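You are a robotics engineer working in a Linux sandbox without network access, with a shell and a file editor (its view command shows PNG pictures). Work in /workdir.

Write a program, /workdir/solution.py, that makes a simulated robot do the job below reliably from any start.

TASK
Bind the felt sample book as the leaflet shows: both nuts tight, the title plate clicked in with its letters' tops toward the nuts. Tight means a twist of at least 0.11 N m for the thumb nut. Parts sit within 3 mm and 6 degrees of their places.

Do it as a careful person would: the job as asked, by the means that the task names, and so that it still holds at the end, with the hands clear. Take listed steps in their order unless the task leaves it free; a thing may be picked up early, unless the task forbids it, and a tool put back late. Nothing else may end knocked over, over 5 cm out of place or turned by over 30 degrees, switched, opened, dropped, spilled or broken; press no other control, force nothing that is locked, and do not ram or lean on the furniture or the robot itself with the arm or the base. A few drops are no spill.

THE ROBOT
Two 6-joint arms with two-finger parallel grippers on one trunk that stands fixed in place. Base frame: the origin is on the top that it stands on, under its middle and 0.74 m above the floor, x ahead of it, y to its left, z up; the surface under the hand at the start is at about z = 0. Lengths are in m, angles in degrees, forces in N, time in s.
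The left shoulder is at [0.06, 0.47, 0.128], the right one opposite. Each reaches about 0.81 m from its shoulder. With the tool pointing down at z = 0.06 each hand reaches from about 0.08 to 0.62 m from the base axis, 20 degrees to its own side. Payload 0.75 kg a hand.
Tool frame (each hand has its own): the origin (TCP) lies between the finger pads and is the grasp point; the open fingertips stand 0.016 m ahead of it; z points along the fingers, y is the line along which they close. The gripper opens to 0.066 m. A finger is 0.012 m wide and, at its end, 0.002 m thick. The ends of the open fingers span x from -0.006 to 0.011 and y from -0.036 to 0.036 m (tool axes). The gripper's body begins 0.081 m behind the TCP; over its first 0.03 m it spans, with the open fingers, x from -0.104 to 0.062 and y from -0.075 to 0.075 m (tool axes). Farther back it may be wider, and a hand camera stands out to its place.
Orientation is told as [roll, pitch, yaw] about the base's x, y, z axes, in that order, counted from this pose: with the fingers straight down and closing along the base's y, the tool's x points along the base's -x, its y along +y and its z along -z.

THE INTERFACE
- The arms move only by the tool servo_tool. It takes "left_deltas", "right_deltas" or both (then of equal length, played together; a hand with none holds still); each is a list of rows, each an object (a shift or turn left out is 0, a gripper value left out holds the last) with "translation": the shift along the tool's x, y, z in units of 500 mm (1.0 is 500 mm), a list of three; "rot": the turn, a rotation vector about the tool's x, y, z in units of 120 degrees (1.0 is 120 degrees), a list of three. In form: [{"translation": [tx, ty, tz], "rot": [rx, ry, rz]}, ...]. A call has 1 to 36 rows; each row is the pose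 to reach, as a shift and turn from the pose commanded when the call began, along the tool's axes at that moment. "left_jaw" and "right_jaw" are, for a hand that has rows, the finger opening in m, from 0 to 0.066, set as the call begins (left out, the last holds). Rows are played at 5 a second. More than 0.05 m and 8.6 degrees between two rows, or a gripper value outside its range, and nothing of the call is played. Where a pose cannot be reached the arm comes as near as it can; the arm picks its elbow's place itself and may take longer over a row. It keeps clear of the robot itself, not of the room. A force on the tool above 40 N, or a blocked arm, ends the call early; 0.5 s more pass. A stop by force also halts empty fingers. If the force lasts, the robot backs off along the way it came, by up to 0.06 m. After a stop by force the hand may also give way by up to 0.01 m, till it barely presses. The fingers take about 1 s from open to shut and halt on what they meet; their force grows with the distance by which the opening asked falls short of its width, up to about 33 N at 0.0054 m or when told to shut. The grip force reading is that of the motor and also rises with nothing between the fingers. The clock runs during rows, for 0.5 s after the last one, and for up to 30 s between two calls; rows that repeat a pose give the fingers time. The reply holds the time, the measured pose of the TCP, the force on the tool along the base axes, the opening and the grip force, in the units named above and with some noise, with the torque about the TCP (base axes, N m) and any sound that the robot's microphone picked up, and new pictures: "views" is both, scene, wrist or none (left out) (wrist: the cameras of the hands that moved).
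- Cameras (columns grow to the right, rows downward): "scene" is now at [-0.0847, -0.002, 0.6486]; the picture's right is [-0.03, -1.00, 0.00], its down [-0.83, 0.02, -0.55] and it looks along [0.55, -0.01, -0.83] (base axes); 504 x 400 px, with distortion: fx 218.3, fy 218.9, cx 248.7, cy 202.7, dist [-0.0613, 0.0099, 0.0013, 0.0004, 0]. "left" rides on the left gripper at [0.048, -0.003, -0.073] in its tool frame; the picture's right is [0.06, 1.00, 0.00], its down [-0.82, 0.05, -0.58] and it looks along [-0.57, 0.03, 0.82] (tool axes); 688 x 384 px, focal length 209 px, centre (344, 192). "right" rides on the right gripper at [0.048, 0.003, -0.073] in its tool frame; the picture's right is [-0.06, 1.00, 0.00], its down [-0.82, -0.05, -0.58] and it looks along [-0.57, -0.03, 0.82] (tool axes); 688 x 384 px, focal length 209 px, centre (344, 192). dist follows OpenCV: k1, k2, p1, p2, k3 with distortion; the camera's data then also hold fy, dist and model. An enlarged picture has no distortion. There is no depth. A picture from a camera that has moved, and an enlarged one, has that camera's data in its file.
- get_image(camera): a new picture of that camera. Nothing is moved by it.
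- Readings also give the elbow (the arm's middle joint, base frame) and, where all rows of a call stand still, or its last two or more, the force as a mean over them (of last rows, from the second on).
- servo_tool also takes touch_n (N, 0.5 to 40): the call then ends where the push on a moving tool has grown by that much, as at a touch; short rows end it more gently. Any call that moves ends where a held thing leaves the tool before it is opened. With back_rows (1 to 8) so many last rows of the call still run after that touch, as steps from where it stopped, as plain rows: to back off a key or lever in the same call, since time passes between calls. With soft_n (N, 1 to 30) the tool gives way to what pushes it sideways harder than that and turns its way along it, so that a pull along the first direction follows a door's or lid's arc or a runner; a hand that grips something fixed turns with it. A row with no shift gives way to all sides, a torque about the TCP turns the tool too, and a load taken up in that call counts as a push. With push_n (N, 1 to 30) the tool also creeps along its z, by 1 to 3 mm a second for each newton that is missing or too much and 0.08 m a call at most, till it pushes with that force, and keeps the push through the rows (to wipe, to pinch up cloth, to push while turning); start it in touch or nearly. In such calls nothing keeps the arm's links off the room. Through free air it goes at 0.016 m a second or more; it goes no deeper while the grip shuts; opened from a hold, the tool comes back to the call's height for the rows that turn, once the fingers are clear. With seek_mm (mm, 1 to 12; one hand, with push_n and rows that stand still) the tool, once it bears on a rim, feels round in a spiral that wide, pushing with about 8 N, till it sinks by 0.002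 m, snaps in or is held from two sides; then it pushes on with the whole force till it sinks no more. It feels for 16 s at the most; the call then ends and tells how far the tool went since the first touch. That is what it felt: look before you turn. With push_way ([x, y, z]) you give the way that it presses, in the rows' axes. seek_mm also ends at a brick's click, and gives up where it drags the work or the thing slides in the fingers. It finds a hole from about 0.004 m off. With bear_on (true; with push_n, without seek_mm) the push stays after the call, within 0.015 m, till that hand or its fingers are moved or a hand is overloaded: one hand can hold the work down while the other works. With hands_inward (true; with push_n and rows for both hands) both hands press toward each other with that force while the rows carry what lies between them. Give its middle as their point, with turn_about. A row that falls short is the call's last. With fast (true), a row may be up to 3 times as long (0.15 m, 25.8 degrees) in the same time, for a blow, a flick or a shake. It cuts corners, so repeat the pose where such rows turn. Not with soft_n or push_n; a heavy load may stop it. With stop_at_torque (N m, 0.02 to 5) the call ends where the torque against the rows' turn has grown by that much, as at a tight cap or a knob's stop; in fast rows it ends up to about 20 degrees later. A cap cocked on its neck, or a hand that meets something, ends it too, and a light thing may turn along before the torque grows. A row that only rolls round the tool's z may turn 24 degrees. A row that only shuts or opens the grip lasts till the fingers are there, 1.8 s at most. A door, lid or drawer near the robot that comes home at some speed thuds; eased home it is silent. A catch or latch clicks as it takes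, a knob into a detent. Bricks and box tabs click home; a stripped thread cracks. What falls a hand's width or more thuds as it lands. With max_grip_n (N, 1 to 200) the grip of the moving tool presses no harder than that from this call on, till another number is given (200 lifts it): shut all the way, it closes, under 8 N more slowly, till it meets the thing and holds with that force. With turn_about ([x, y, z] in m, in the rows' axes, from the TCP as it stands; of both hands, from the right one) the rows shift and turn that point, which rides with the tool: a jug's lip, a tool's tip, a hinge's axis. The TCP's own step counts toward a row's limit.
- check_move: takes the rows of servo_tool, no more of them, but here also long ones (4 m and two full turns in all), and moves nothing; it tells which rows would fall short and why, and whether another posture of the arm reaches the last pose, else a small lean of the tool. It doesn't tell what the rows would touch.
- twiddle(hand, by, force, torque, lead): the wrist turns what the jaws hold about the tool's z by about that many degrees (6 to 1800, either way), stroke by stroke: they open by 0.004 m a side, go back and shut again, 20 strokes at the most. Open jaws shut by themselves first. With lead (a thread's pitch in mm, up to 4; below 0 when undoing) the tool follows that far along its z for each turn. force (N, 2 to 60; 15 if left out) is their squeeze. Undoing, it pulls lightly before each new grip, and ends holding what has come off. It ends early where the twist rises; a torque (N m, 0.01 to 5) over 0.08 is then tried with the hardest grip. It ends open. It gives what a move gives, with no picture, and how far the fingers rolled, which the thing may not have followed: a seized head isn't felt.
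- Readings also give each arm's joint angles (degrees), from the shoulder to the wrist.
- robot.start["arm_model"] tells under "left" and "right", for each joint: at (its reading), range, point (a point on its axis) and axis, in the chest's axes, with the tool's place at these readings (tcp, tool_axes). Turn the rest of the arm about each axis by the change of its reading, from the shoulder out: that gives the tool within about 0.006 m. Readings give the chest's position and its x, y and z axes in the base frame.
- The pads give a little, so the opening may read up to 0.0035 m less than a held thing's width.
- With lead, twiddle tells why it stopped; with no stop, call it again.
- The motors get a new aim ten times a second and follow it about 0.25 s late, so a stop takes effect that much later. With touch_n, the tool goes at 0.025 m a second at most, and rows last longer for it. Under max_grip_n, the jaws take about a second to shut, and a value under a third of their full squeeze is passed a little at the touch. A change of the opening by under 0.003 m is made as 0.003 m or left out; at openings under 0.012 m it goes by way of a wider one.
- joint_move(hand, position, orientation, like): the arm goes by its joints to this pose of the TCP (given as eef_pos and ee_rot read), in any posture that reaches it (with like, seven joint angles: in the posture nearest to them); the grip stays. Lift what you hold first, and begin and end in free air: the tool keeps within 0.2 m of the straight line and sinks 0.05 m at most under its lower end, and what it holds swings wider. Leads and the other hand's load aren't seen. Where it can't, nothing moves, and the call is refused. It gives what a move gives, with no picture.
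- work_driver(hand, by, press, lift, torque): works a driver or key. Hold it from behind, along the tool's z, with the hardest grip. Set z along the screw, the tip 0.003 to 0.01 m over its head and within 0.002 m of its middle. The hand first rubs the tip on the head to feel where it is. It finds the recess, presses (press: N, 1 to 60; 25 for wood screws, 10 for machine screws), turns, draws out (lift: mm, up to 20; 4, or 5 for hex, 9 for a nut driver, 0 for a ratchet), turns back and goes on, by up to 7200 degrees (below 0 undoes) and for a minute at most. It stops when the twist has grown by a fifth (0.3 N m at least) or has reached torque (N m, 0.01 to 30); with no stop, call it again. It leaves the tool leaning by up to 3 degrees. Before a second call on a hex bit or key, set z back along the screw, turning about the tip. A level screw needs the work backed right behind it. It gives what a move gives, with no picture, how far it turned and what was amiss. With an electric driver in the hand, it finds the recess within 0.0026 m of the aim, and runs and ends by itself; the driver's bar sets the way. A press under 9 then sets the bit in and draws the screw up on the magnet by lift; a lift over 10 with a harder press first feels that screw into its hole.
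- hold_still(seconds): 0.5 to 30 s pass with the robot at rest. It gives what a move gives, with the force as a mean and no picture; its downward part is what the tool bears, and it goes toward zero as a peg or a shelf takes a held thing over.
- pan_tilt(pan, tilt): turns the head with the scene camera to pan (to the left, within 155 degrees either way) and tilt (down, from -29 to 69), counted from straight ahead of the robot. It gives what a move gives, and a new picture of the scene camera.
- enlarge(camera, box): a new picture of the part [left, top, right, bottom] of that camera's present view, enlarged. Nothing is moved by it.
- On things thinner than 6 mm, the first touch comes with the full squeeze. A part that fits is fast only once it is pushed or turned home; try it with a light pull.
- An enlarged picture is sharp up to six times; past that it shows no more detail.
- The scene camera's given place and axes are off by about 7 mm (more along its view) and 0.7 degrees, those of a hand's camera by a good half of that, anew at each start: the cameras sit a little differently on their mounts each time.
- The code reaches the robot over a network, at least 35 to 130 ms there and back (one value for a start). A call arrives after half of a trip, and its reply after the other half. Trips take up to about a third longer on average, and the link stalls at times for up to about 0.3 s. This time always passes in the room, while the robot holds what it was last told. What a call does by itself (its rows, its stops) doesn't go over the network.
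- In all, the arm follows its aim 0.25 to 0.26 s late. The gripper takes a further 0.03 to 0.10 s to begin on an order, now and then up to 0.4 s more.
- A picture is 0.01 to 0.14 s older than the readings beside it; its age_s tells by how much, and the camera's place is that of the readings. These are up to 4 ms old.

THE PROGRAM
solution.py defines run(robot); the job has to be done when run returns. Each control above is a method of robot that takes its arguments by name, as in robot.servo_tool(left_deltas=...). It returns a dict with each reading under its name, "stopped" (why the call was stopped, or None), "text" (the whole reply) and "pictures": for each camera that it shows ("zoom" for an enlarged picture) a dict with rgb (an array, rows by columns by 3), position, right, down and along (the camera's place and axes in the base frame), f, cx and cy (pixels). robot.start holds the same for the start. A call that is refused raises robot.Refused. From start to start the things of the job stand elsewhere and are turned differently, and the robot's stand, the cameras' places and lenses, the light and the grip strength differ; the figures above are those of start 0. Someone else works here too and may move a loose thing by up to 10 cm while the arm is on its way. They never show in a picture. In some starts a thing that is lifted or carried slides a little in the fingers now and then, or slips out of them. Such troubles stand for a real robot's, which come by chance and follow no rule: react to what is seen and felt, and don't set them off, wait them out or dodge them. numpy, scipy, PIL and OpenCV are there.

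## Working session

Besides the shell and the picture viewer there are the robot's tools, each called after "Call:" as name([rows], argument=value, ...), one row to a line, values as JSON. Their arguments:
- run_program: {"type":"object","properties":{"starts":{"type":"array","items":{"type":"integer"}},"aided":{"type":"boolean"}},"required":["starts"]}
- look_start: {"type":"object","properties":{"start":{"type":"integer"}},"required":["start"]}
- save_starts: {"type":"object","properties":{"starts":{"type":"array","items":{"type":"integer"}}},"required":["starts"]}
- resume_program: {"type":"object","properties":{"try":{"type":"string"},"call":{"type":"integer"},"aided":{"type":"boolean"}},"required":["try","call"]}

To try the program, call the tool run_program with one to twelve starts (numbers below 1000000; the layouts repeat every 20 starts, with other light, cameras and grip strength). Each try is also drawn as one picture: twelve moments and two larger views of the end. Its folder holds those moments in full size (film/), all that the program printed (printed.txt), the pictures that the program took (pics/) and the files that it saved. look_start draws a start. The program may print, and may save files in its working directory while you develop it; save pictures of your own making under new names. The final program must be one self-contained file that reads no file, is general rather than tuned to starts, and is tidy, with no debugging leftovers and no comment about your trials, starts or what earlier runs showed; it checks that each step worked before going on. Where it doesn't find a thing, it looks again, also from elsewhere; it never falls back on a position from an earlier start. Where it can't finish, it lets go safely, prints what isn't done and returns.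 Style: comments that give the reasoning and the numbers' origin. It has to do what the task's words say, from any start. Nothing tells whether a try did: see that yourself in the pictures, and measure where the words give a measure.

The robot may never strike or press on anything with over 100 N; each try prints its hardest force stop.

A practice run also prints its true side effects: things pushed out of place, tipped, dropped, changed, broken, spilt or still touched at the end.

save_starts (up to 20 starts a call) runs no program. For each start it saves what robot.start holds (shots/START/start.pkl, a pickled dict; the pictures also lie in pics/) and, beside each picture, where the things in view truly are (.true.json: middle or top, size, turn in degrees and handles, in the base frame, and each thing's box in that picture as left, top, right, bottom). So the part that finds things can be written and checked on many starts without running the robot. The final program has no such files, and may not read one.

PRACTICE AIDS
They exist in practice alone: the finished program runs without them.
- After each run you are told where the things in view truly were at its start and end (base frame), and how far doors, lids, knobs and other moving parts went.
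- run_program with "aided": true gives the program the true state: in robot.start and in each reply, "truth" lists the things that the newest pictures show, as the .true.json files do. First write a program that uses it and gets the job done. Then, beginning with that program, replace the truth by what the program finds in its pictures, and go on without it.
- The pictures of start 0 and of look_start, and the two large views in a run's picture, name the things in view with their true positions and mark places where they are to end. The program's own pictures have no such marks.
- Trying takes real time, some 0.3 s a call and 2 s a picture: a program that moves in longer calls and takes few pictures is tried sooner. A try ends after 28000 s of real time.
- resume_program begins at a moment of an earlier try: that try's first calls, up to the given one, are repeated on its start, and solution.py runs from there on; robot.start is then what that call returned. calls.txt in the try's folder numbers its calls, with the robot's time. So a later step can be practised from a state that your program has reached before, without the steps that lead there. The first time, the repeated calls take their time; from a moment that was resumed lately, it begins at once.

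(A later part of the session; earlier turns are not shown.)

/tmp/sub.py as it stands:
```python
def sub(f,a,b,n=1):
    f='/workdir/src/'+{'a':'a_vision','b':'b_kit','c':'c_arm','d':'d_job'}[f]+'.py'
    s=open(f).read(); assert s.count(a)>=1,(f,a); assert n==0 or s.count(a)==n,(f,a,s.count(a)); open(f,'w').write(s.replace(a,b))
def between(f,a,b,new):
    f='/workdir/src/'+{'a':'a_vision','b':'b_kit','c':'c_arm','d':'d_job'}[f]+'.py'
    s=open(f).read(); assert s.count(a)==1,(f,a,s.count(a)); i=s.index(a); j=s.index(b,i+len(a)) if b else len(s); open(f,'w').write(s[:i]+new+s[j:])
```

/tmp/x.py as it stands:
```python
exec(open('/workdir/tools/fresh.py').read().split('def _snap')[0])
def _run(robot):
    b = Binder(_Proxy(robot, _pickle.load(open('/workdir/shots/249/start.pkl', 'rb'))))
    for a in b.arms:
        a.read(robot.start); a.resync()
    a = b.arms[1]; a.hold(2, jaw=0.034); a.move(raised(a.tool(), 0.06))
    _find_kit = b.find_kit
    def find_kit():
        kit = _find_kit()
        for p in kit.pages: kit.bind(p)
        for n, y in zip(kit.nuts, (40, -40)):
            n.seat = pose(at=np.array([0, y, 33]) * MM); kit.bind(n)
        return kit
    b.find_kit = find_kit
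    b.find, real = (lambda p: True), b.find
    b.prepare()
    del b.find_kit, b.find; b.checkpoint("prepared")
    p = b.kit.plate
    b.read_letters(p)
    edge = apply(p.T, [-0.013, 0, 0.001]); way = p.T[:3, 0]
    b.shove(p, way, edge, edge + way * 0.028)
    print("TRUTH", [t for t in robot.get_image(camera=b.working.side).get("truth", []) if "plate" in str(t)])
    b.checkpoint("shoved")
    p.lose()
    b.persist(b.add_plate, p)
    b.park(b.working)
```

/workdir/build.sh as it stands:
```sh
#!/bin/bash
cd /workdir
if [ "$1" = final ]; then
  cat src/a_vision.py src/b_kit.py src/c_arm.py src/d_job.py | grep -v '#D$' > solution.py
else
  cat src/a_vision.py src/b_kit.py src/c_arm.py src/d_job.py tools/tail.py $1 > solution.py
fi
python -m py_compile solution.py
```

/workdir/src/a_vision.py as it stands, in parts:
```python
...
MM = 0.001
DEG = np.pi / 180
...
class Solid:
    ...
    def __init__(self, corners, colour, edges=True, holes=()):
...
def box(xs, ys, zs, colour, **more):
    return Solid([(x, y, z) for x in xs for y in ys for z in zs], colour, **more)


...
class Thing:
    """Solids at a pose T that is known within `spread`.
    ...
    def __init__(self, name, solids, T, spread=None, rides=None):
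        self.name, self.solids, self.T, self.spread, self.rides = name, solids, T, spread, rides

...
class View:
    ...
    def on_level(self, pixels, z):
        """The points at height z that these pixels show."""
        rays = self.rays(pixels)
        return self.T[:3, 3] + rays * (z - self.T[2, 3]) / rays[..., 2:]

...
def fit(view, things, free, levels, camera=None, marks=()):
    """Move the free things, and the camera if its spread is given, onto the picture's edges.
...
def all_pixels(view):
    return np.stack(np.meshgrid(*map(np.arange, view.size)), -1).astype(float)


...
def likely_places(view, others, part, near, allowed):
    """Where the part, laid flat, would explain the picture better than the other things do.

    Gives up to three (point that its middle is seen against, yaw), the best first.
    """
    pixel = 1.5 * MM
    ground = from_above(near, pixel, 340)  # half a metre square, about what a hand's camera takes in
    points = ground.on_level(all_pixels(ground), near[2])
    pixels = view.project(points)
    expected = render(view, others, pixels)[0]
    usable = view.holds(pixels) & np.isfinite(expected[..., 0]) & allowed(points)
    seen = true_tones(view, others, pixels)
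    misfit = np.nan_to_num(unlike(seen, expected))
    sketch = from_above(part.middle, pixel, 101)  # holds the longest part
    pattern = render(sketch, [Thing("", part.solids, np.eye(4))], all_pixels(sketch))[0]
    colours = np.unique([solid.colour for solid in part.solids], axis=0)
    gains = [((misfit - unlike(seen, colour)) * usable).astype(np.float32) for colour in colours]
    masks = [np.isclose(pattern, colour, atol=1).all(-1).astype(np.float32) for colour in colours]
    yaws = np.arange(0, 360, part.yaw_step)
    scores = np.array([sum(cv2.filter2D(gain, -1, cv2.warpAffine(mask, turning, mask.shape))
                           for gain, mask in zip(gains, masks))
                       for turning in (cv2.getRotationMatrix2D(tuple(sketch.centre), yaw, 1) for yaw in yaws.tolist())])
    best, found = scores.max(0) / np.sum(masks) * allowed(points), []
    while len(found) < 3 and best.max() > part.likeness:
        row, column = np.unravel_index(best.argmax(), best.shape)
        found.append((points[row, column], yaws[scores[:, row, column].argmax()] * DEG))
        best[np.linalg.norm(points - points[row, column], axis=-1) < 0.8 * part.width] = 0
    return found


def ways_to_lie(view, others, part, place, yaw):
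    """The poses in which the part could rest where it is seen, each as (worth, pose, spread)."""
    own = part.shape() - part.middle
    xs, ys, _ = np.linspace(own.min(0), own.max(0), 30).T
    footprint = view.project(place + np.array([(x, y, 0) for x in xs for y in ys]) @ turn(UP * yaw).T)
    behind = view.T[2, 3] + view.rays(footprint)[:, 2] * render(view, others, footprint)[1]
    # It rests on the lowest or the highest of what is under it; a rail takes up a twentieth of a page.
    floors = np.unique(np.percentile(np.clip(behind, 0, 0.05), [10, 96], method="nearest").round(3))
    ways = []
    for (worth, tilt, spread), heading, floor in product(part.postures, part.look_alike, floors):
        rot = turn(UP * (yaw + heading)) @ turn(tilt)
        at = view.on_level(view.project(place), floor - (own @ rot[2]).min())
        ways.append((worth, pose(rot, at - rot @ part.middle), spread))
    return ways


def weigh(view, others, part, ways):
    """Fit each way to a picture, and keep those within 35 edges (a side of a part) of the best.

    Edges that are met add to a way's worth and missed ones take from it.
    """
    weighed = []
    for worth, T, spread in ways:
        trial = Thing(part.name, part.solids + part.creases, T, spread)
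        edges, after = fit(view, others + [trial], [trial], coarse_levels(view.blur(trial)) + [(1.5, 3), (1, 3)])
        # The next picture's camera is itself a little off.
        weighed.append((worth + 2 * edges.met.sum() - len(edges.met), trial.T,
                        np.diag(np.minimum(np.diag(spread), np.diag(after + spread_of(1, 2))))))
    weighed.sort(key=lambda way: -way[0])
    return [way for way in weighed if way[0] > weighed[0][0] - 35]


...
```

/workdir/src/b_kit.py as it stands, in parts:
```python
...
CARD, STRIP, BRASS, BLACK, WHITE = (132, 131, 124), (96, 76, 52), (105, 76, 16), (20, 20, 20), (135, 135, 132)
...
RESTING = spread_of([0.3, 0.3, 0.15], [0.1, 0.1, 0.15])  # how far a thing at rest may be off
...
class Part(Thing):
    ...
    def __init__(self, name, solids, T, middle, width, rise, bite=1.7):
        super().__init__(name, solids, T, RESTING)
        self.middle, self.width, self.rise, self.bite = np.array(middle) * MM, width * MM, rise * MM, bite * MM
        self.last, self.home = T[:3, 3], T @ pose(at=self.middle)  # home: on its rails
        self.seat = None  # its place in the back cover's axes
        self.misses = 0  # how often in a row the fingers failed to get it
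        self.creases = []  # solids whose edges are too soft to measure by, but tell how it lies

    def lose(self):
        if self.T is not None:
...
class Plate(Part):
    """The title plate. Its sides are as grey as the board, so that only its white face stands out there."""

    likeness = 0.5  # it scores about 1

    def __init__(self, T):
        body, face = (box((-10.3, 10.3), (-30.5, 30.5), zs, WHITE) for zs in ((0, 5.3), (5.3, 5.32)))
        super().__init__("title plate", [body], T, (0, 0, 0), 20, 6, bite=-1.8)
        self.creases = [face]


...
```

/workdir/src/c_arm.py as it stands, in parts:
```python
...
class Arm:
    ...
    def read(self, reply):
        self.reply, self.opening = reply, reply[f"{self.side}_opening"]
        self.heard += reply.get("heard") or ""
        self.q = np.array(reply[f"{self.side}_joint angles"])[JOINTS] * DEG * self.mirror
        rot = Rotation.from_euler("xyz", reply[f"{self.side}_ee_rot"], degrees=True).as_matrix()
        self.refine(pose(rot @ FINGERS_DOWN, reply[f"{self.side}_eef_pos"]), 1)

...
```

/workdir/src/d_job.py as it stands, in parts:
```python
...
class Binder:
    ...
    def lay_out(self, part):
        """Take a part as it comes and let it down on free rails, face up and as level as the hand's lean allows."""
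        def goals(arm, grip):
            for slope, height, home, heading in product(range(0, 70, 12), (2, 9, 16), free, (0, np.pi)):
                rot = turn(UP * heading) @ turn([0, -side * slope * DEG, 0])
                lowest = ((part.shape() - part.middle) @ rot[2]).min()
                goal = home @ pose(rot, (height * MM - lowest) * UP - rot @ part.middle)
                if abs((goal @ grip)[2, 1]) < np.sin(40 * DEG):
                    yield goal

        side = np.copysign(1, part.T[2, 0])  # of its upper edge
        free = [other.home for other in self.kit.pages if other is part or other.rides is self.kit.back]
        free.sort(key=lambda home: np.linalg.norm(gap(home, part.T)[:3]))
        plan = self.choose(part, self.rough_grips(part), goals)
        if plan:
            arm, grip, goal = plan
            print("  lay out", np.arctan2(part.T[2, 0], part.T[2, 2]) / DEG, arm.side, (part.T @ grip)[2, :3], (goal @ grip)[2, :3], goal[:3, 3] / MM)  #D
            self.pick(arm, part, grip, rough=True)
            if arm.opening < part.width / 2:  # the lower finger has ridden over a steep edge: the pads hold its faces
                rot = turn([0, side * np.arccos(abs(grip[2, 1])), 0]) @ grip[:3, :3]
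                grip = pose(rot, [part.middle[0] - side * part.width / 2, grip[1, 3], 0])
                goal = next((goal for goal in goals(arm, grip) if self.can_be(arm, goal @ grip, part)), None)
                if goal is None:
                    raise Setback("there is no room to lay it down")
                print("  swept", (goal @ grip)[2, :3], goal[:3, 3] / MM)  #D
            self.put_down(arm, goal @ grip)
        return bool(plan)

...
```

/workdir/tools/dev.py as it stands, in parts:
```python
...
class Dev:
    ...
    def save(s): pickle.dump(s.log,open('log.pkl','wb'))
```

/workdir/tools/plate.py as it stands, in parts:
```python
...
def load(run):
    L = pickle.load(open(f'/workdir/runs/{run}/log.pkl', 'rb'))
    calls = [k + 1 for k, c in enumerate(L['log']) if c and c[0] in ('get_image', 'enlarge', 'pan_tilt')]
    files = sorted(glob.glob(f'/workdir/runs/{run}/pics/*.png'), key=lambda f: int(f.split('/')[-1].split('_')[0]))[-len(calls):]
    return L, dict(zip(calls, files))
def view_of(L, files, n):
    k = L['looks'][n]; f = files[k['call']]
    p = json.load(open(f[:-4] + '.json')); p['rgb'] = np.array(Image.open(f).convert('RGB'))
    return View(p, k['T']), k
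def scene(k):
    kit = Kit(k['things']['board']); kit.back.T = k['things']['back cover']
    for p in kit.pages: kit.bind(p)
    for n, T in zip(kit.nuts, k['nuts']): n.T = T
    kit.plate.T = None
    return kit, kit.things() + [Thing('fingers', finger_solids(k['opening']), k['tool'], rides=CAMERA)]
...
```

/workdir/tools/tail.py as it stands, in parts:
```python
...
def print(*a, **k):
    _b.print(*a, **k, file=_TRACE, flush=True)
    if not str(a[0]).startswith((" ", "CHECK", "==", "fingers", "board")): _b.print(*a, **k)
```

```bash
cd /workdir; python - <<'E'
exec(open('/tmp/sub.py').read())
sub('a', '''[Thing("", part.solids, np.eye(4))], all_pixels(sketch))[0]''', '''[Thing("", part.solids + part.lettering, np.eye(4))], all_pixels(sketch))[0]''')
sub('b', '''        self.creases = []  # solids whose edges are too soft to measure by, but tell how it lies
''', '''        self.creases = []  # solids whose edges are too soft to measure by, but tell how it lies
        self.lettering = []  # solids that hide print from a search by colour
''')
sub('b', '''    likeness = 0.5  # it scores about 1
''', '''    likeness = 0.6  # it differs from the board in brightness alone, and scores only 1 in the hand's shade
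''')
sub('b', '''        self.creases = [face]
''', '''        self.creases, self.lettering = [face], [box((-5.5, 5.5), (-26, 26), (5, 5.4), None)]
''')
sub('d', '''        free = [other.home for other in self.kit.pages if other is part or other.rides is self.kit.back]
''', '''        free = [part.home] + [other.home for other in self.kit.pages if other.rides is self.kit.back]
''')
E
./build.sh /tmp/x.py
```

```text
(no output)
```

Call:
resume_program(try="071_start249", call=909)

```text
start 249: the program ran to its end; ended at 1489 s after 178 calls; force stops 0; side effects: none; picture: runs/076_start249/film.png
truly, at the start (base frame, m): green sample leaf middle [0.275, 0.164, 0.022], turned -90.0 degrees; spacer strip middle [0.275, 0.325, 0.022], turned -90.0 degrees; blue sample leaf middle [0.455, -0.186, 0.022], turned -90.0 degrees; spacer strip middle [0.365, 0.325, 0.022], turned -90.0 degrees; red sample leaf middle [0.455, 0.164, 0.022], turned -90.0 degrees; spacer strip middle [0.455, 0.325, 0.022], turned -90.0 degrees; yellow sample leaf middle [0.275, -0.186, 0.022], turned -90.0 degrees; spacer strip middle [0.275, -0.345, 0.022], turned -90.0 degrees; pink sample leaf middle [0.365, 0.164, 0.022], turned -90.0 degrees; spacer strip middle [0.365, -0.345, 0.022], turned -90.0 degrees; front cover middle [0.365, -0.181, 0.023], turned -90.0 degrees; thumb nut middle [0.5, -0.034, 0.019], turned 167.0 degrees; thumb nut middle [0.432, -0.089, 0.019], turned -44.0 degrees; title plate middle [0.465, -0.01, 0.023], turned -90.0 degrees; back cover middle [0.305, -0.01, 0.033], turned -90.0 degrees; sample book kit board middle [0.365, -0.01, 0.01], turned -90.0 degrees
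truly, at the end (base frame, m): green sample leaf middle [0.305, -0.012, 0.019], turned -90.0 degrees; blue sample leaf middle [0.306, -0.012, 0.024], turned -90.0 degrees; red sample leaf middle [0.305, -0.011, 0.029], turned -90.0 degrees; spacer strip middle [0.323, -0.01, 0.03], turned -90.0 degrees; yellow sample leaf middle [0.305, -0.012, 0.034], turned -90.0 degrees; spacer strip middle [0.323, -0.01, 0.035], turned -90.0 degrees; pink sample leaf middle [0.305, -0.011, 0.039], turned -90.0 degrees; spacer strip middle [0.323, -0.01, 0.04], turned 90.0 degrees; front cover middle [0.305, -0.007, 0.044], turned -90.0 degrees; thumb nut middle [0.323, -0.05, 0.051], turned 163.0 degrees; thumb nut middle [0.323, 0.03, 0.051], turned -121.0 degrees; title plate middle [0.296, -0.007, 0.048], turned -91.0 degrees; back cover middle [0.305, -0.01, 0.033], turned -90.0 degrees; sample book kit board middle [0.365, -0.01, 0.01], turned -90.0 degrees
TRUTH []
title plate: no grip reaches it
title plate: no grip reaches it
real 211 cpu 33
```

```bash
cd /workdir; cut -c1-220 runs/076_start249/trace.txt | head -120
```

```text
board [ 0.36 -0.    0.  ] [0.  0.  1.5] 0.64570254
fingers 1.0 [ 47.39  -1.27 -91.3 ]
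  look 0 call 12 left blur 26.9 met 0.98 of 349 back cover:9/9 thumb nut:8/11 thumb nut:3/4
  look 1 call 14 left blur 3.5 met 0.96 of 383 back cover:13/16 thumb nut:19/23 thumb nut:13/18
fingers 1.0 [ 45.95   1.37 -87.53]
  look 2 call 19 right blur 27.0 met 0.96 of 322 back cover:0/3 thumb nut:2/5 thumb nut:5/5
  look 3 call 21 right blur 3.1 met 0.96 of 372 back cover:3/4 thumb nut:9/11 thumb nut:16/20
CHECKPOINT 22 prepared
  look 4 call 24 right blur 8.7 met 0.94 of 304 back cover:0/0 thumb nut:0/0 thumb nut:0/0
  ink 0.44457322 1.2508545
  look 5 call 26 right blur 1.1 met 0.74 of 118 back cover:0/0 thumb nut:0/0 thumb nut:0/0
  shoved title plate -14 15 [444.64  -1.42  20.98] [472.63  -0.68  20.97] [ 1.65  1.04 -2.84] [3.2, 4.5, -1.5]
TRUTH []
CHECKPOINT 33 shoved
  look 6 call 36 right blur 1.3 met 0.86 of 327 back cover:3/7 thumb nut:55/61 thumb nut:0/0
  candidate [486.62   2.67  20.  ]
  look 7 call 39 left blur 6.7 met 0.76 of 290 back cover:0/0 thumb nut:0/0 thumb nut:0/0
  ways [(122, 1), (122, 1), (122, 0), (122, 6), (122, 5), (121, 0), (121, 0), (121, 0)] [489.37   2.22   9.06]
  look 8 call 42 right blur 2.3 met 0.90 of 608 back cover:35/44 thumb nut:44/60 thumb nut:68/90
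  look 9 call 45 left blur 3.8 met 0.91 of 277 back cover:0/0 thumb nut:0/0 thumb nut:0/0
  ink 0.43974704 1.2203401
title plate: no grip reaches it
  look 10 call 51 left blur 1.0 met 0.85 of 187 back cover:0/0 thumb nut:0/0 thumb nut:0/0
  candidate [485.77   5.86  20.  ]
  look 11 call 53 left blur 1.8 met 0.77 of 292 back cover:0/0 thumb nut:0/0 thumb nut:0/0
  ways [(120, 0), (119, 0), (119, 0), (118, 0), (118, 0), (118, 0), (118, 0), (118, 0)] [488.84   2.79  10.04]
  look 12 call 56 right blur 0.9 met 0.90 of 623 back cover:56/65 thumb nut:43/57 thumb nut:64/89
  look 13 call 57 right blur 0.7 met 0.91 of 563 back cover:7/9 thumb nut:42/55 thumb nut:63/89
  look 14 call 58 right blur 0.6 met 0.90 of 555 back cover:6/8 thumb nut:39/57 thumb nut:60/86
  nest [True, True] [-2.07 -1.03  0.    0.    0.   -1.82]
  shut 0.0551 [ -17.63    3.95    3.45 1000.  ]
  look 15 call 66 right blur 1.3 met 0.58 of 505 back cover:0/0 thumb nut:21/35 thumb nut:6/139
  look 16 call 84 right blur 1.8 met 0.91 of 642 back cover:59/69 thumb nut:48/60 thumb nut:69/91
  look 17 call 85 right blur 0.8 met 0.92 of 641 back cover:63/70 thumb nut:45/58 thumb nut:72/93
  nest [True, True] [ 2.79 -0.69  0.    0.    0.   -0.06]
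  shut 0.055 [ -18.36    2.89    3.21 1000.  ]
  look 18 call 91 right blur 1.1 met 0.72 of 529 back cover:0/0 thumb nut:25/38 thumb nut:34/143
  look 19 call 119 right blur 1.7 met 0.83 of 640 back cover:24/65 thumb nut:45/57 thumb nut:65/89
  look 20 call 120 right blur 0.8 met 0.83 of 639 back cover:18/68 thumb nut:45/58 thumb nut:65/90
  nest [True, True] [ 0.29  0.77  0.    0.    0.   -0.08]
  look 21 call 123 left blur 2.1 met 0.91 of 279 back cover:0/0 thumb nut:0/0 thumb nut:0/0
  ink 0.4390525 0.8116457
title plate: no grip reaches it
  look 22 call 129 left blur 0.8 met 0.87 of 193 back cover:0/0 thumb nut:0/0 thumb nut:0/0
  candidate [485.53   4.98  20.  ]
  look 23 call 131 left blur 1.6 met 0.78 of 292 back cover:0/0 thumb nut:0/0 thumb nut:0/0
  ways [(122, 6), (121, 0), (121, 0), (120, 0), (118, 0), (118, 0), (118, 6), (118, 0)] [485.49   5.59  15.48]
  look 24 call 134 right blur 0.7 met 0.85 of 634 back cover:21/66 thumb nut:48/56 thumb nut:66/91
  look 25 call 137 left blur 1.9 met 0.92 of 288 back cover:0/0 thumb nut:0/0 thumb nut:0/0
  ink 0.4350965 0.8145974
  look 26 call 140 right blur 1.4 met 0.69 of 156 back cover:0/0 thumb nut:0/0 thumb nut:0/0
  shut 0.0188 [  -0.11    3.91    4.34 1000.  ]
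  look 27 call 160 right blur 1.5 met 0.92 of 500 back cover:0/0 title plate:60/66 thumb nut:0/0 thumb nut:89/118
   back moved [-0.08  0.04  0.04  0.02 -0.01 -0.34] grip [-1.77 -0.59  0.91 -1.12  0.84  0.4 ]
   beside [-0.05  1.96 19.75 -0.8   1.31  0.41] [-0.4, -1.3, -1.1]
   aligned [ 0.23  0.17  3.25 -0.28  0.13  0.16] [-1.4, -2.4, -1.6]
   engaged [-0.07  0.49 -0.45 -0.47  0.31  0.17] [-0.2, -1.3, -1.4]
  look 28 call 163 right blur 0.8 met 0.83 of 535 back cover:0/0 title plate:59/66 thumb nut:0/0 thumb nut:98/157
   back moved [ 0.02 -0.28 -0.02 -0.07 -0.    0.18] grip [ 0.72  0.04 -0.62 -0.01 -0.87 -0.09]
   seen [ 0.05 -0.94  0.04  0.38  0.38  0.13] [-0.2, -1.3, -1.4]
  look 29 call 166 right blur 0.6 met 0.92 of 523 back cover:0/0 thumb nut:0/0 thumb nut:72/92
  lies True 0.87 [ 0.1   0.27  0.5  -0.    0.05  0.08]
  press 6 [ 0.19  0.95 -0.79  0.29 -0.26 -0.34] [1.6, 1.6, 15.2] None
  press 10 [ 0.22  0.96 -0.89  0.3  -0.37 -0.31] [0.2, -1.4, 18.3] None
  press 14 [ 0.01  0.61 -2.08  0.14 -0.3  -0.3 ] [0.9, 1.8, 24.1] snap
  look 30 call 177 right blur 1.4 met 0.89 of 578 back cover:0/0 thumb nut:16/26 thumb nut:87/118
  lies True 0.81 [ 0.29 -0.07 -0.01 -0.    0.09  0.01]
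real 211 cpu 33
```

```bash
cd /workdir; python - <<'E'
exec(open('/tmp/sub.py').read())
sub('a', '''    # It rests on the lowest or the highest of what is under it; a rail takes up a twentieth of a page.
    floors = np.unique(np.percentile(np.clip(behind, 0, 0.05), [10, 96], method="nearest").round(3))''',
'''    # It rests on the lowest, the most or the highest of what is behind it; a rail takes up a twentieth of a page.
    floors = np.unique(np.percentile(np.clip(behind, 0, 0.05), [10, 50, 96], method="nearest").round(3))''')
E
cat > /tmp/pl3.py <<'E'
exec(open('/workdir/tools/plate.py').read())
for run, looks in (('076_start249', (7, 11, 23)), ('075_start249', (7, 24))):
    L, files = load(run)
    for n in looks:
        view, k = view_of(L, files, n)
        kit, others = scene(k)
        near = view.on_level(view.centre, 0.02)
        places = likely_places(view, others, kit.plate, near, kit.within)
        ways = weigh(view, others, kit.plate, ways_to_lie(view, others, kit.plate, *places[0]))
        print(n, [(int(w), int(np.arccos(T[2, 2]) / DEG), round(T[2, 3] / MM, 1)) for w, T, _ in ways[:8]], ways[0][1][:3, 3] / MM)
E
time python /tmp/pl3.py; ./build.sh
```

```text
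7 [(122, 1, np.float64(9.1)), (122, 1, np.float64(9.1)), (122, 0, np.float64(9.4)), (121, 0, np.float64(9.5)), (121, 5, np.float64(15.6)), (121, 0, np.float64(9.8)), (120, 0, np.float64(9.7)), (120, 0, np.float64(9.8))] [489.37   2.22   9.06]
11 [(120, 0, np.float64(10.0)), (119, 0, np.float64(10.2)), (119, 0, np.float64(10.4)), (118, 0, np.float64(10.0)), (118, 0, np.float64(10.2)), (118, 0, np.float64(10.7)), (118, 0, np.float64(10.5)), (118, 0, np.float64(10.5))] [488.86   2.78  10.02]
23 [(123, 6, np.float64(15.5)), (122, 6, np.float64(15.5)), (121, 0, np.float64(10.1)), (121, 0, np.float64(10.3)), (120, 6, np.float64(15.8)), (120, 0, np.float64(10.2)), (120, 0, np.float64(10.2)), (119, 0, np.float64(9.5))] [485.49   5.57  15.47]
7 [(120, 1, np.float64(10.0)), (119, 1, np.float64(9.7)), (119, 1, np.float64(9.8)), (119, 1, np.float64(10.0)), (119, 1, np.float64(9.7)), (118, 1, np.float64(10.0)), (118, 1, np.float64(10.1)), (117, 1, np.float64(9.5))] [486.4    1.34  10.04]
24 [(149, 3, np.float64(9.7)), (147, 4, np.float64(10.8)), (147, 4, np.float64(10.0)), (147, 4, np.float64(10.0)), (147, 4, np.float64(9.9)), (147, 4, np.float64(9.9)), (146, 4, np.float64(9.9)), (145, 4, np.float64(11.0))] [ 453.82 -177.7     9.7 ]
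real	0m18.140s
user	0m29.071s
sys	0m0.164s
```

```bash
cd /workdir; cat > /tmp/pl3.py <<'E'
exec(open('/workdir/tools/plate.py').read())
ims = []
for run, looks in (('076_start249', (7, 11)), ('075_start249', (7, 24))):
    L, files = load(run)
    for n in looks:
        view, k = view_of(L, files, n)
        kit, others = scene(k)
        near = view.on_level(view.centre, 0.02)
        places = likely_places(view, others, kit.plate, near, kit.within)
        ways = ways_to_lie(view, others, kit.plate, *places[0])
        flat = [w for w in ways if w[0] == 10]
        for w in flat[:len(flat) // 2]:
            (worth, T, _), = weigh(view, others, kit.plate, [w])
            print(n, w[1][:3, 3] / MM, worth, T[:3, 3] / MM)
            if abs(T[2, 3] - 0.012) < 0.002:
                trial = Thing('', kit.plate.solids + kit.plate.creases, T, RESTING)
                e, _ = fit(view, others + [trial], [trial], [(1, 3)])
                im = cv2.resize((view.rgb * 1.5).clip(0, 255).astype(np.uint8), None, fx=2, fy=2)
                for p, m in zip(e.pixels, e.met):
                    cv2.circle(im, tuple(((p + 0.5) * 2).astype(int).tolist()), 2, (0, 255, 0) if m else (255, 0, 0), -1)
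                c = (e.pixels.mean(0) * 2).astype(int)
                ims.append(np.pad(im, ((300, 300), (300, 300), (0, 0)))[c[1] + 50:c[1] + 550, c[0]:c[0] + 600])
Image.fromarray(np.vstack([np.hstack(ims[:2]), np.hstack(ims[2:4])])).save('/tmp/m.png')
E
time python /tmp/pl3.py
```

```text
7 [496.59  -4.56   1.  ] 67 [494.53  -4.41   0.99]
7 [490.16   1.96  13.  ] 38 [487.06   3.78  12.91]
11 [496.5   -5.74   1.  ] 66 [494.79  -4.77   0.99]
11 [489.92   1.18  13.  ] 46 [487.13   3.98  12.85]
7 [487.67   0.23  12.  ] 104 [485.43   2.1   11.66]
7 [487.14   0.77  13.  ] 39 [484.7    2.33  12.92]
24 [ 454.79 -178.33   12.  ] 111 [ 453.11 -177.74   12.15]
24 [ 454.55 -178.49   13.  ] 114 [ 452.81 -177.69   13.15]
real	0m4.002s
user	0m5.269s
sys	0m0.158s
```

View /tmp/m.png

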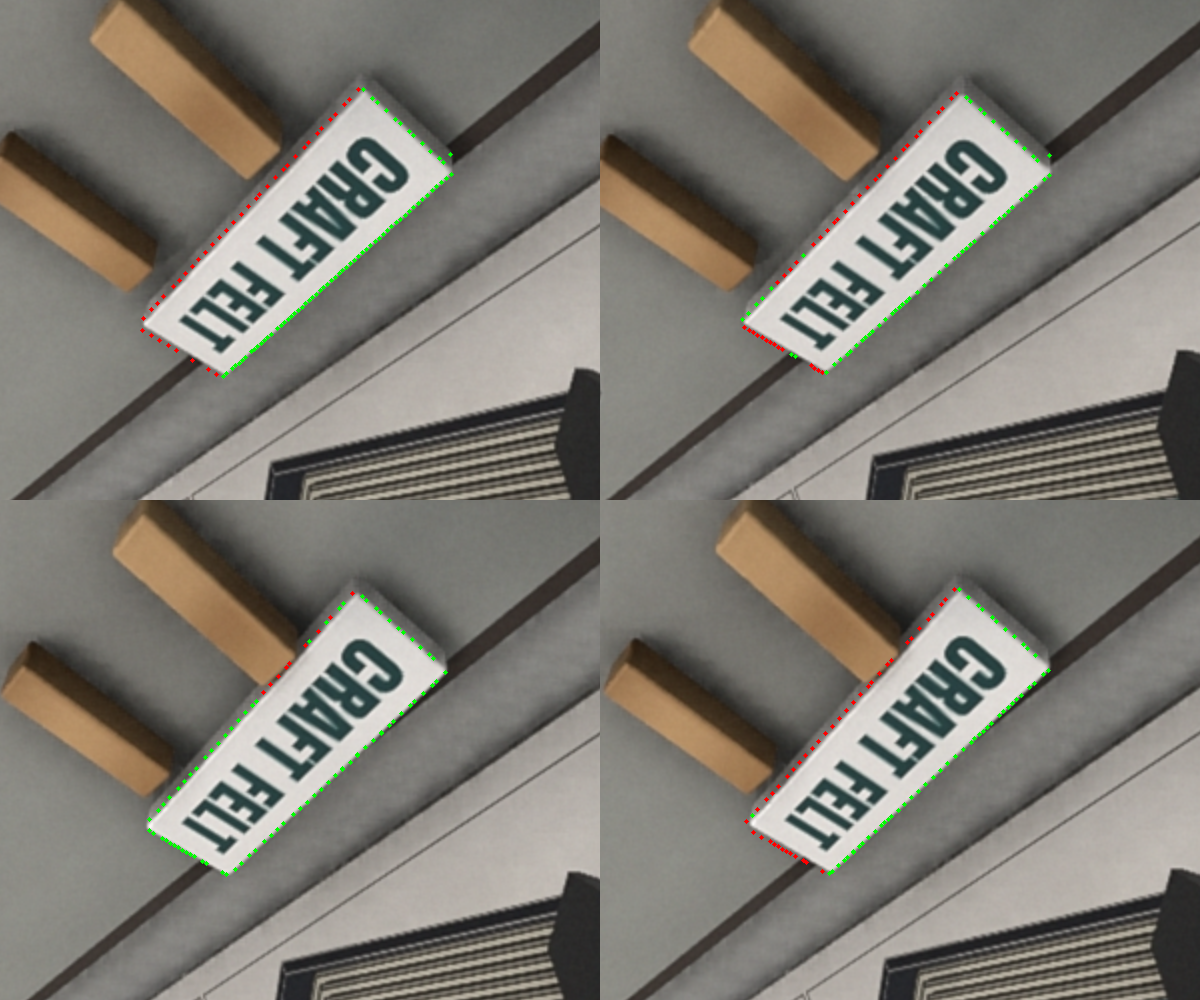

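```bash
cd /workdir; cat > /tmp/pl4.py <<'E'
exec(open('/workdir/tools/plate.py').read())
cases = []
for run, looks in (('076_start249', (7, 11, 23, 4)), ('075_start249', (7, 24))):
    L, files = load(run)
    for n in looks:
        view, k = view_of(L, files, n)
        kit, others = scene(k)
        near = view.on_level(view.centre, 0.02)
        places = likely_places(view, others, kit.plate, near, kit.within)
        ways = ways_to_lie(view, others, kit.plate, *places[0])
        cases.append((view, others, kit.plate, ways))
for w, l, z in ((10.3, 30.5, 5.3), (10, 30, 5.3), (9.8, 29.8, 5.3), (9.8, 29.8, 5.7), (9.6, 29.6, 5.7), (9.5, 29.5, 6)):
    out = []
    for view, others, plate, ways in cases:
        plate.creases = [box((-w, w), (-l, l), (z, z + 0.02), WHITE)]
        flat = [x for x in ways if x[0] == 10]
        r = weigh(view, others, plate, flat[:len(flat) // 2])
        o = weigh(view, others, plate, [x for x in ways if x[0] == 0][:6])
        out.append((int(r[0][0]), round(float(r[0][1][2, 3] / MM), 1), int(o[0][0]), round(float(o[0][1][2, 3] / MM), 1)))
    print(w, l, z, out)
E
time python /tmp/pl4.py
```

```text
10.3 30.5 5.3 [(67, 1.0, 122, 9.1), (66, 1.0, 119, 10.2), (65, 1.0, 123, 15.5), (196, 20.2, 182, 20.2), (104, 11.7, 117, 9.5), (114, 13.2, 149, 9.7)]
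10 30 5.3 [(46, 13.0, 40, 10.7), (48, 13.0, 41, 10.5), (49, 13.0, 41, 10.8), (67, 19.9, 54, 18.1), (50, 12.0, 40, 10.0), (45, 12.0, 57, 10.5)]
9.8 29.8 5.3 [(46, 13.0, 40, 10.7), (48, 13.0, 42, 10.5), (49, 13.0, 41, 10.8), (67, 19.9, 50, 18.1), (51, 12.0, 39, 10.0), (45, 12.0, 57, 10.5)]
9.8 29.8 5.7 [(46, 13.0, 40, 10.7), (48, 13.0, 41, 10.5), (49, 13.0, 42, 10.8), (67, 19.9, 50, 18.1), (51, 12.0, 40, 10.9), (45, 12.0, 88, 10.9)]
9.6 29.6 5.7 [(46, 13.0, 40, 10.7), (48, 13.0, 41, 10.5), (49, 13.0, 41, 10.8), (67, 19.9, 49, 18.0), (50, 12.0, 40, 10.9), (45, 12.0, 57, 10.5)]
9.5 29.5 6 [(46, 13.0, 40, 10.7), (48, 13.0, 41, 10.5), (49, 13.0, 41, 10.8), (67, 19.9, 50, 18.1), (49, 12.0, 40, 10.0), (45, 12.0, 57, 10.5)]
real	0m20.456s
user	0m23.403s
sys	0m1.287s
```

```bash
cd /workdir; python - <<'E'
s = open('/tmp/pl4.py').read()
s = s.replace("        plate.creases = [", "        plate.solids = [box((-w, w), (-l, l), (0, z), WHITE)]\n        plate.creases = [")
s = s.replace("((10.3, 30.5, 5.3), (10, 30, 5.3), (9.8, 29.8, 5.3), (9.8, 29.8, 5.7), (9.6, 29.6, 5.7), (9.5, 29.5, 6))", "((10.15, 30.25, 5.3), (10, 30, 5.3), (10, 30, 5.7), (9.8, 29.8, 5.7), (10, 30, 6), (9.8, 29.8, 6))")
open('/tmp/pl4.py', 'w').write(s)
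E
time python /tmp/pl4.py
```

```text
10.15 30.25 5.3 [(131, 12.6, 123, 10.8), (128, 12.6, 119, 11.5), (130, 12.6, 118, 11.2), (133, 20.4, 181, 21.4), (128, 11.8, 120, 11.0), (139, 11.7, 149, 10.9)]
10 30 5.3 [(131, 12.9, 122, 12.4), (130, 13.0, 120, 13.0), (130, 13.0, 120, 13.0), (50, 13.0, 186, 22.6), (130, 12.2, 119, 12.5), (157, 12.8, 148, 12.3)]
10 30 5.7 [(131, 12.7, 121, 11.9), (129, 12.9, 121, 12.6), (132, 12.9, 119, 12.5), (149, 20.5, 183, 22.1), (132, 12.8, 119, 12.1), (156, 12.0, 148, 11.8)]
9.8 29.8 5.7 [(133, 13.2, 122, 13.7), (127, 13.3, 121, 14.2), (127, 13.2, 120, 14.1), (49, 12.0, 187, 23.4), (128, 13.2, 118, 13.9), (157, 12.5, 144, 16.6)]
10 30 6 [(131, 12.7, 121, 11.6), (132, 12.8, 121, 12.3), (130, 12.8, 120, 12.1), (125, 20.2, 166, 21.9), (130, 12.0, 121, 11.9), (159, 11.9, 148, 11.6)]
9.8 29.8 6 [(132, 13.1, 123, 13.3), (132, 13.2, 121, 13.8), (128, 13.2, 120, 13.8), (49, 13.0, 170, 23.2), (127, 12.3, 120, 13.6), (157, 12.5, 144, 16.3)]
real	0m21.277s
user	0m31.816s
sys	0m1.210s
```

```bash
cd /workdir; python - <<'E'
exec(open('/tmp/sub.py').read())
sub('a', 'Thing(part.name, part.solids + part.creases, T, spread)', 'Thing(part.name, part.faceted, T, spread)')
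sub('b', '''        self.creases = []  # solids whose edges are too soft to measure by, but tell how it lies
''', '''        self.faceted = solids  # with any edges that are too soft to measure by, but tell how it lies
''')
sub('b', '''        body, face = (box((-10.3, 10.3), (-30.5, 30.5), zs, WHITE) for zs in ((0, 5.3), (5.3, 5.32)))
        super().__init__("title plate", [body], T, (0, 0, 0), 20, 6, bite=-1.8)
        self.creases, self.lettering = [face], [box((-5.5, 5.5), (-26, 26), (5, 5.4), None)]
''', '''        body = box((-10.3, 10.3), (-30.5, 30.5), (0, 5.3), WHITE)  # its rounded edges show as these
        super().__init__("title plate", [body], T, (0, 0, 0), 20, 6, bite=-1.8)
        self.faceted = [box((-10, 10), (-30, 30), zs, WHITE) for zs in ((0, 5.7), (5.7, 5.72))]
        self.lettering = [box((-5.5, 5.5), (-26, 26), (5, 5.4), None)]
''')
E
grep -n creases src/*.py; ./build.sh /tmp/x.py
```

```text
(no output)
```

Call:
resume_program(try="071_start249", call=909)

```text
start 249: the program ran to its end; ended at 1505 s after 174 calls; force stops 0; side effects: none; picture: runs/077_start249/film.png
truly, at the start (base frame, m): green sample leaf middle [0.275, 0.164, 0.022], turned -90.0 degrees; spacer strip middle [0.275, 0.325, 0.022], turned -90.0 degrees; blue sample leaf middle [0.455, -0.186, 0.022], turned -90.0 degrees; spacer strip middle [0.365, 0.325, 0.022], turned -90.0 degrees; red sample leaf middle [0.455, 0.164, 0.022], turned -90.0 degrees; spacer strip middle [0.455, 0.325, 0.022], turned -90.0 degrees; yellow sample leaf middle [0.275, -0.186, 0.022], turned -90.0 degrees; spacer strip middle [0.275, -0.345, 0.022], turned -90.0 degrees; pink sample leaf middle [0.365, 0.164, 0.022], turned -90.0 degrees;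 spacer strip middle [0.365, -0.345, 0.022], turned -90.0 degrees; front cover middle [0.365, -0.181, 0.023], turned -90.0 degrees; thumb nut middle [0.5, -0.034, 0.019], turned 167.0 degrees; thumb nut middle [0.432, -0.089, 0.019], turned -44.0 degrees; title plate middle [0.465, -0.01, 0.023], turned -90.0 degrees; back cover middle [0.305, -0.01, 0.033], turned -90.0 degrees; sample book kit board middle [0.365, -0.01, 0.01], turned -90.0 degrees
truly, at the end (base frame, m): green sample leaf middle [0.305, -0.01, 0.021], turned -90.0 degrees; blue sample leaf middle [0.306, -0.011, 0.026], turned -90.0 degrees; red sample leaf middle [0.305, -0.01, 0.031], turned -90.0 degrees; spacer strip middle [0.323, -0.009, 0.032], turned -90.0 degrees; yellow sample leaf middle [0.305, -0.011, 0.036], turned -90.0 degrees; spacer strip middle [0.323, -0.009, 0.037], turned -90.0 degrees; pink sample leaf middle [0.305, -0.01, 0.041], turned -90.0 degrees; spacer strip middle [0.323, -0.009, 0.042], turned 90.0 degrees; front cover middle [0.305, -0.006, 0.046], turned -90.0 degrees; thumb nut middle [0.323, -0.049, 0.052], turned 163.0 degrees; thumb nut middle [0.323, 0.031, 0.053], turned -121.0 degrees; title plate middle [0.296, -0.006, 0.049], turned -90.0 degrees; back cover middle [0.305, -0.009, 0.035], turned -90.0 degrees; sample book kit board middle [0.365, -0.01, 0.01], turned -90.0 degrees
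TRUTH []
title plate: it is not where it was
title plate: it is not where it was
real 223 cpu 32
```

```bash
cd /workdir; cut -c1-220 runs/077_start249/trace.txt | head -120
```

```text
board [ 0.36 -0.    0.  ] [0.  0.  1.5] 0.64570254
fingers 1.0 [ 47.39  -1.27 -91.3 ]
  look 0 call 12 left blur 26.9 met 0.98 of 355 back cover:8/8 thumb nut:8/10 thumb nut:3/4
  look 1 call 14 left blur 3.5 met 0.96 of 381 back cover:12/15 thumb nut:19/23 thumb nut:13/17
fingers 1.0 [ 45.95   1.37 -87.53]
  look 2 call 19 right blur 27.0 met 0.96 of 323 back cover:1/3 thumb nut:2/6 thumb nut:4/4
  look 3 call 21 right blur 3.1 met 0.97 of 372 back cover:3/5 thumb nut:9/12 thumb nut:19/23
CHECKPOINT 22 prepared
  look 4 call 24 right blur 8.8 met 0.93 of 305 back cover:0/0 thumb nut:0/0 thumb nut:0/0
  ink 0.44575322 1.2343975
  look 5 call 26 right blur 1.1 met 0.82 of 116 back cover:0/0 thumb nut:0/0 thumb nut:0/0
  shoved title plate -14 15 [444.52  -1.72  20.91] [472.51  -0.98  20.91] [ 0.09 -0.89 -3.18] [2.3, 1.3, -1.8]
TRUTH []
CHECKPOINT 34 shoved
  look 6 call 37 right blur 1.3 met 0.85 of 326 back cover:6/7 thumb nut:60/62 thumb nut:0/0
  candidate [485.16   2.37  20.  ]
  look 7 call 40 left blur 6.6 met 0.76 of 291 back cover:0/0 thumb nut:0/0 thumb nut:0/0
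  ways [(130, 0), (130, 0), (129, 0), (127, 0), (122, 0), (121, 0), (120, 0), (120, 0)] [486.1    3.57  12.75]
  look 8 call 43 right blur 2.3 met 0.88 of 604 back cover:44/63 thumb nut:46/62 thumb nut:64/89
  look 9 call 46 left blur 3.9 met 0.92 of 282 back cover:0/0 thumb nut:0/0 thumb nut:0/0
  ink 0.4320423 1.1983342
  lay out -0.05026924546840298 right [-0.5   0.   -0.87] [-0.5  -0.   -0.87] [457.97  -1.38  22.  ]
  look 10 call 49 right blur 1.7 met 0.50 of 125 back cover:0/0 thumb nut:0/0 thumb nut:0/0
title plate: it is not where it was
  look 11 call 56 left blur 1.0 met 0.75 of 207 back cover:2/2 thumb nut:0/0 thumb nut:5/10
  candidate [485.28   4.61  20.  ]
  look 12 call 58 left blur 1.9 met 0.77 of 294 back cover:0/0 thumb nut:0/0 thumb nut:0/0
  ways [(130, 0), (128, 0), (122, 0), (121, 0), (120, 0), (120, 0), (119, 0), (118, 0)] [485.96   3.76  12.91]
  look 13 call 61 right blur 1.9 met 0.85 of 637 back cover:25/63 thumb nut:45/59 thumb nut:64/90
  look 14 call 64 left blur 2.2 met 0.91 of 282 back cover:0/0 thumb nut:0/0 thumb nut:0/0
  ink 0.4323681 0.8263908
  lay out 0.04565423469471158 right [-0.5  -0.   -0.87] [-0.5   0.   -0.87] [457.97  -1.38  22.  ]
  look 15 call 67 right blur 1.2 met 0.41 of 147 back cover:0/0 thumb nut:0/0 thumb nut:0/0
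title plate: it is not where it was
  look 16 call 74 left blur 0.9 met 0.83 of 206 back cover:0/1 thumb nut:0/0 thumb nut:9/12
  candidate [485.1    4.24  20.  ]
  look 17 call 76 left blur 1.7 met 0.76 of 294 back cover:0/0 thumb nut:0/0 thumb nut:0/0
  ways [(131, 0), (130, 0), (129, 0), (129, 0), (122, 0), (122, 0), (121, 0), (121, 0)] [486.34   3.43  12.26]
  look 18 call 79 right blur 1.8 met 0.89 of 609 back cover:48/67 thumb nut:52/59 thumb nut:62/90
  look 19 call 80 right blur 0.8 met 0.91 of 572 back cover:7/8 thumb nut:46/60 thumb nut:63/92
  look 20 call 81 right blur 0.7 met 0.90 of 565 back cover:6/9 thumb nut:35/53 thumb nut:64/91
  nest [True, True] [-2.11 -1.04  0.    0.    0.   -1.87]
  shut 0.055 [ -17.6     3.85    3.33 1000.  ]
  look 21 call 87 right blur 1.1 met 0.61 of 506 back cover:0/0 thumb nut:23/40 thumb nut:22/145
  look 22 call 98 right blur 1.7 met 0.81 of 575 back cover:11/69 thumb nut:52/57 thumb nut:61/86
  look 23 call 99 right blur 0.8 met 0.80 of 587 back cover:10/70 thumb nut:44/59 thumb nut:62/87
  nest [True, True] [ 3.34  1.21  0.    0.    0.   -0.46]
  shut 0.055 [ -18.26    4.14    3.33 1000.  ]
  look 24 call 105 right blur 1.1 met 0.67 of 502 back cover:0/0 thumb nut:23/39 thumb nut:57/152
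  look 25 call 134 right blur 1.7 met 0.83 of 644 back cover:23/69 thumb nut:44/61 thumb nut:67/90
  look 26 call 135 right blur 0.8 met 0.84 of 643 back cover:22/68 thumb nut:45/59 thumb nut:66/91
  nest [True, True] [ 0.68  1.79  0.    0.    0.   -0.01]
  look 27 call 138 left blur 2.0 met 0.91 of 280 back cover:0/0 thumb nut:0/0 thumb nut:0/0
  ink 0.4300861 0.8285308
  look 28 call 141 right blur 1.1 met 0.71 of 147 back cover:0/0 thumb nut:0/0 thumb nut:0/0
  shut 0.0188 [  -0.54    3.58    6.37 1000.  ]
  look 29 call 153 right blur 1.7 met 0.72 of 503 back cover:0/0 title plate:57/62 thumb nut:0/0 thumb nut:32/124
   back moved [ 0.09 -0.65  0.05  0.04 -0.01 -0.09] grip [-0.68 -0.75  0.22 -0.13 -0.51 -0.03]
   beside [-0.1   0.85 18.15  0.42  0.49  0.58] [1.0, 2.6, -0.3]
   aligned [ 0.4   0.53  2.76 -0.02  0.23 -0.2 ] [4.0, 3.9, -0.3]
   engaged [-0.42  0.15  0.64 -0.35  0.46  0.29] [-1.8, -2.8, -0.1]
  look 30 call 159 right blur 1.1 met 0.71 of 544 back cover:0/0 title plate:49/61 thumb nut:0/0 thumb nut:63/166
   back moved [-0.48  0.23  0.05  0.1  -0.    0.18] grip [ 1.64  0.28 -2.02  0.34 -0.99 -0.05]
   seen [-0.5  -2.21  1.74  0.46  0.22  0.11] [-1.8, -2.8, -0.1]
  look 31 call 162 right blur 0.6 met 0.85 of 439 back cover:0/0 thumb nut:5/8 thumb nut:66/79
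  look 32 call 163 right blur 0.5 met 0.87 of 463 back cover:0/0 thumb nut:6/11 thumb nut:68/80
  lies False 0.87 [-0.06  0.01  0.11  0.   -0.02 -0.  ]
  press 6 [ 0.23 -0.17  0.97  0.55 -0.19  0.03] [1.5, 3.2, 15.9] None
  press 10 [ 0.06 -0.46  0.85  0.63 -0.25  0.04] [-1.5, -3.9, 16.0] None
  press 14 [ 0.14 -0.97 -0.34  0.56 -0.19  0.01] [2.0, 2.8, 24.0] snap
  look 33 call 173 right blur 1.5 met 0.89 of 618 back cover:0/1 thumb nut:23/35 thumb nut:83/111
  lies True 0.81 [0.26 0.43 0.46 0.04 0.06 0.24]
real 223 cpu 32
```

```bash
cd /workdir; ./build.sh; rm -rf /tmp/src_v15; cp -r src /tmp/src_v15; awk 'length>120' solution.py | grep -v '#D$' | head
```

```text
          *[f"{t.name}:{edges.met[edges.index == i].sum()}/{(edges.index == i).sum()}" for i, t in enumerate(things) if t is arm.held or t is self.kit.back or t in self.kit.nuts])
    _LOOKS.append(dict(call=len(_LOG), side=arm.side, q=arm.q, T=view.T, f=view.f, errors=arm.errors, eye=arm.eye, tool=arm.tool(), opening=arm.opening,
                       nuts=[t.T for t in self.kit.nuts], things={t.name: t.T for t in things}, held=arm.held and arm.held.name))
        def persistent_id(s, o): return o.__name__ if isinstance(o, type) and o.__name__ in ("Arm", "Kit", "Part", "Plate", "Nut", "Thing", "Solid", "View") else None
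        n.T, n.spread, n.last, n.seat, n.rides = o.T, o.spread, o.last, o.seat, kit.back if o.rides is old.back else None
```

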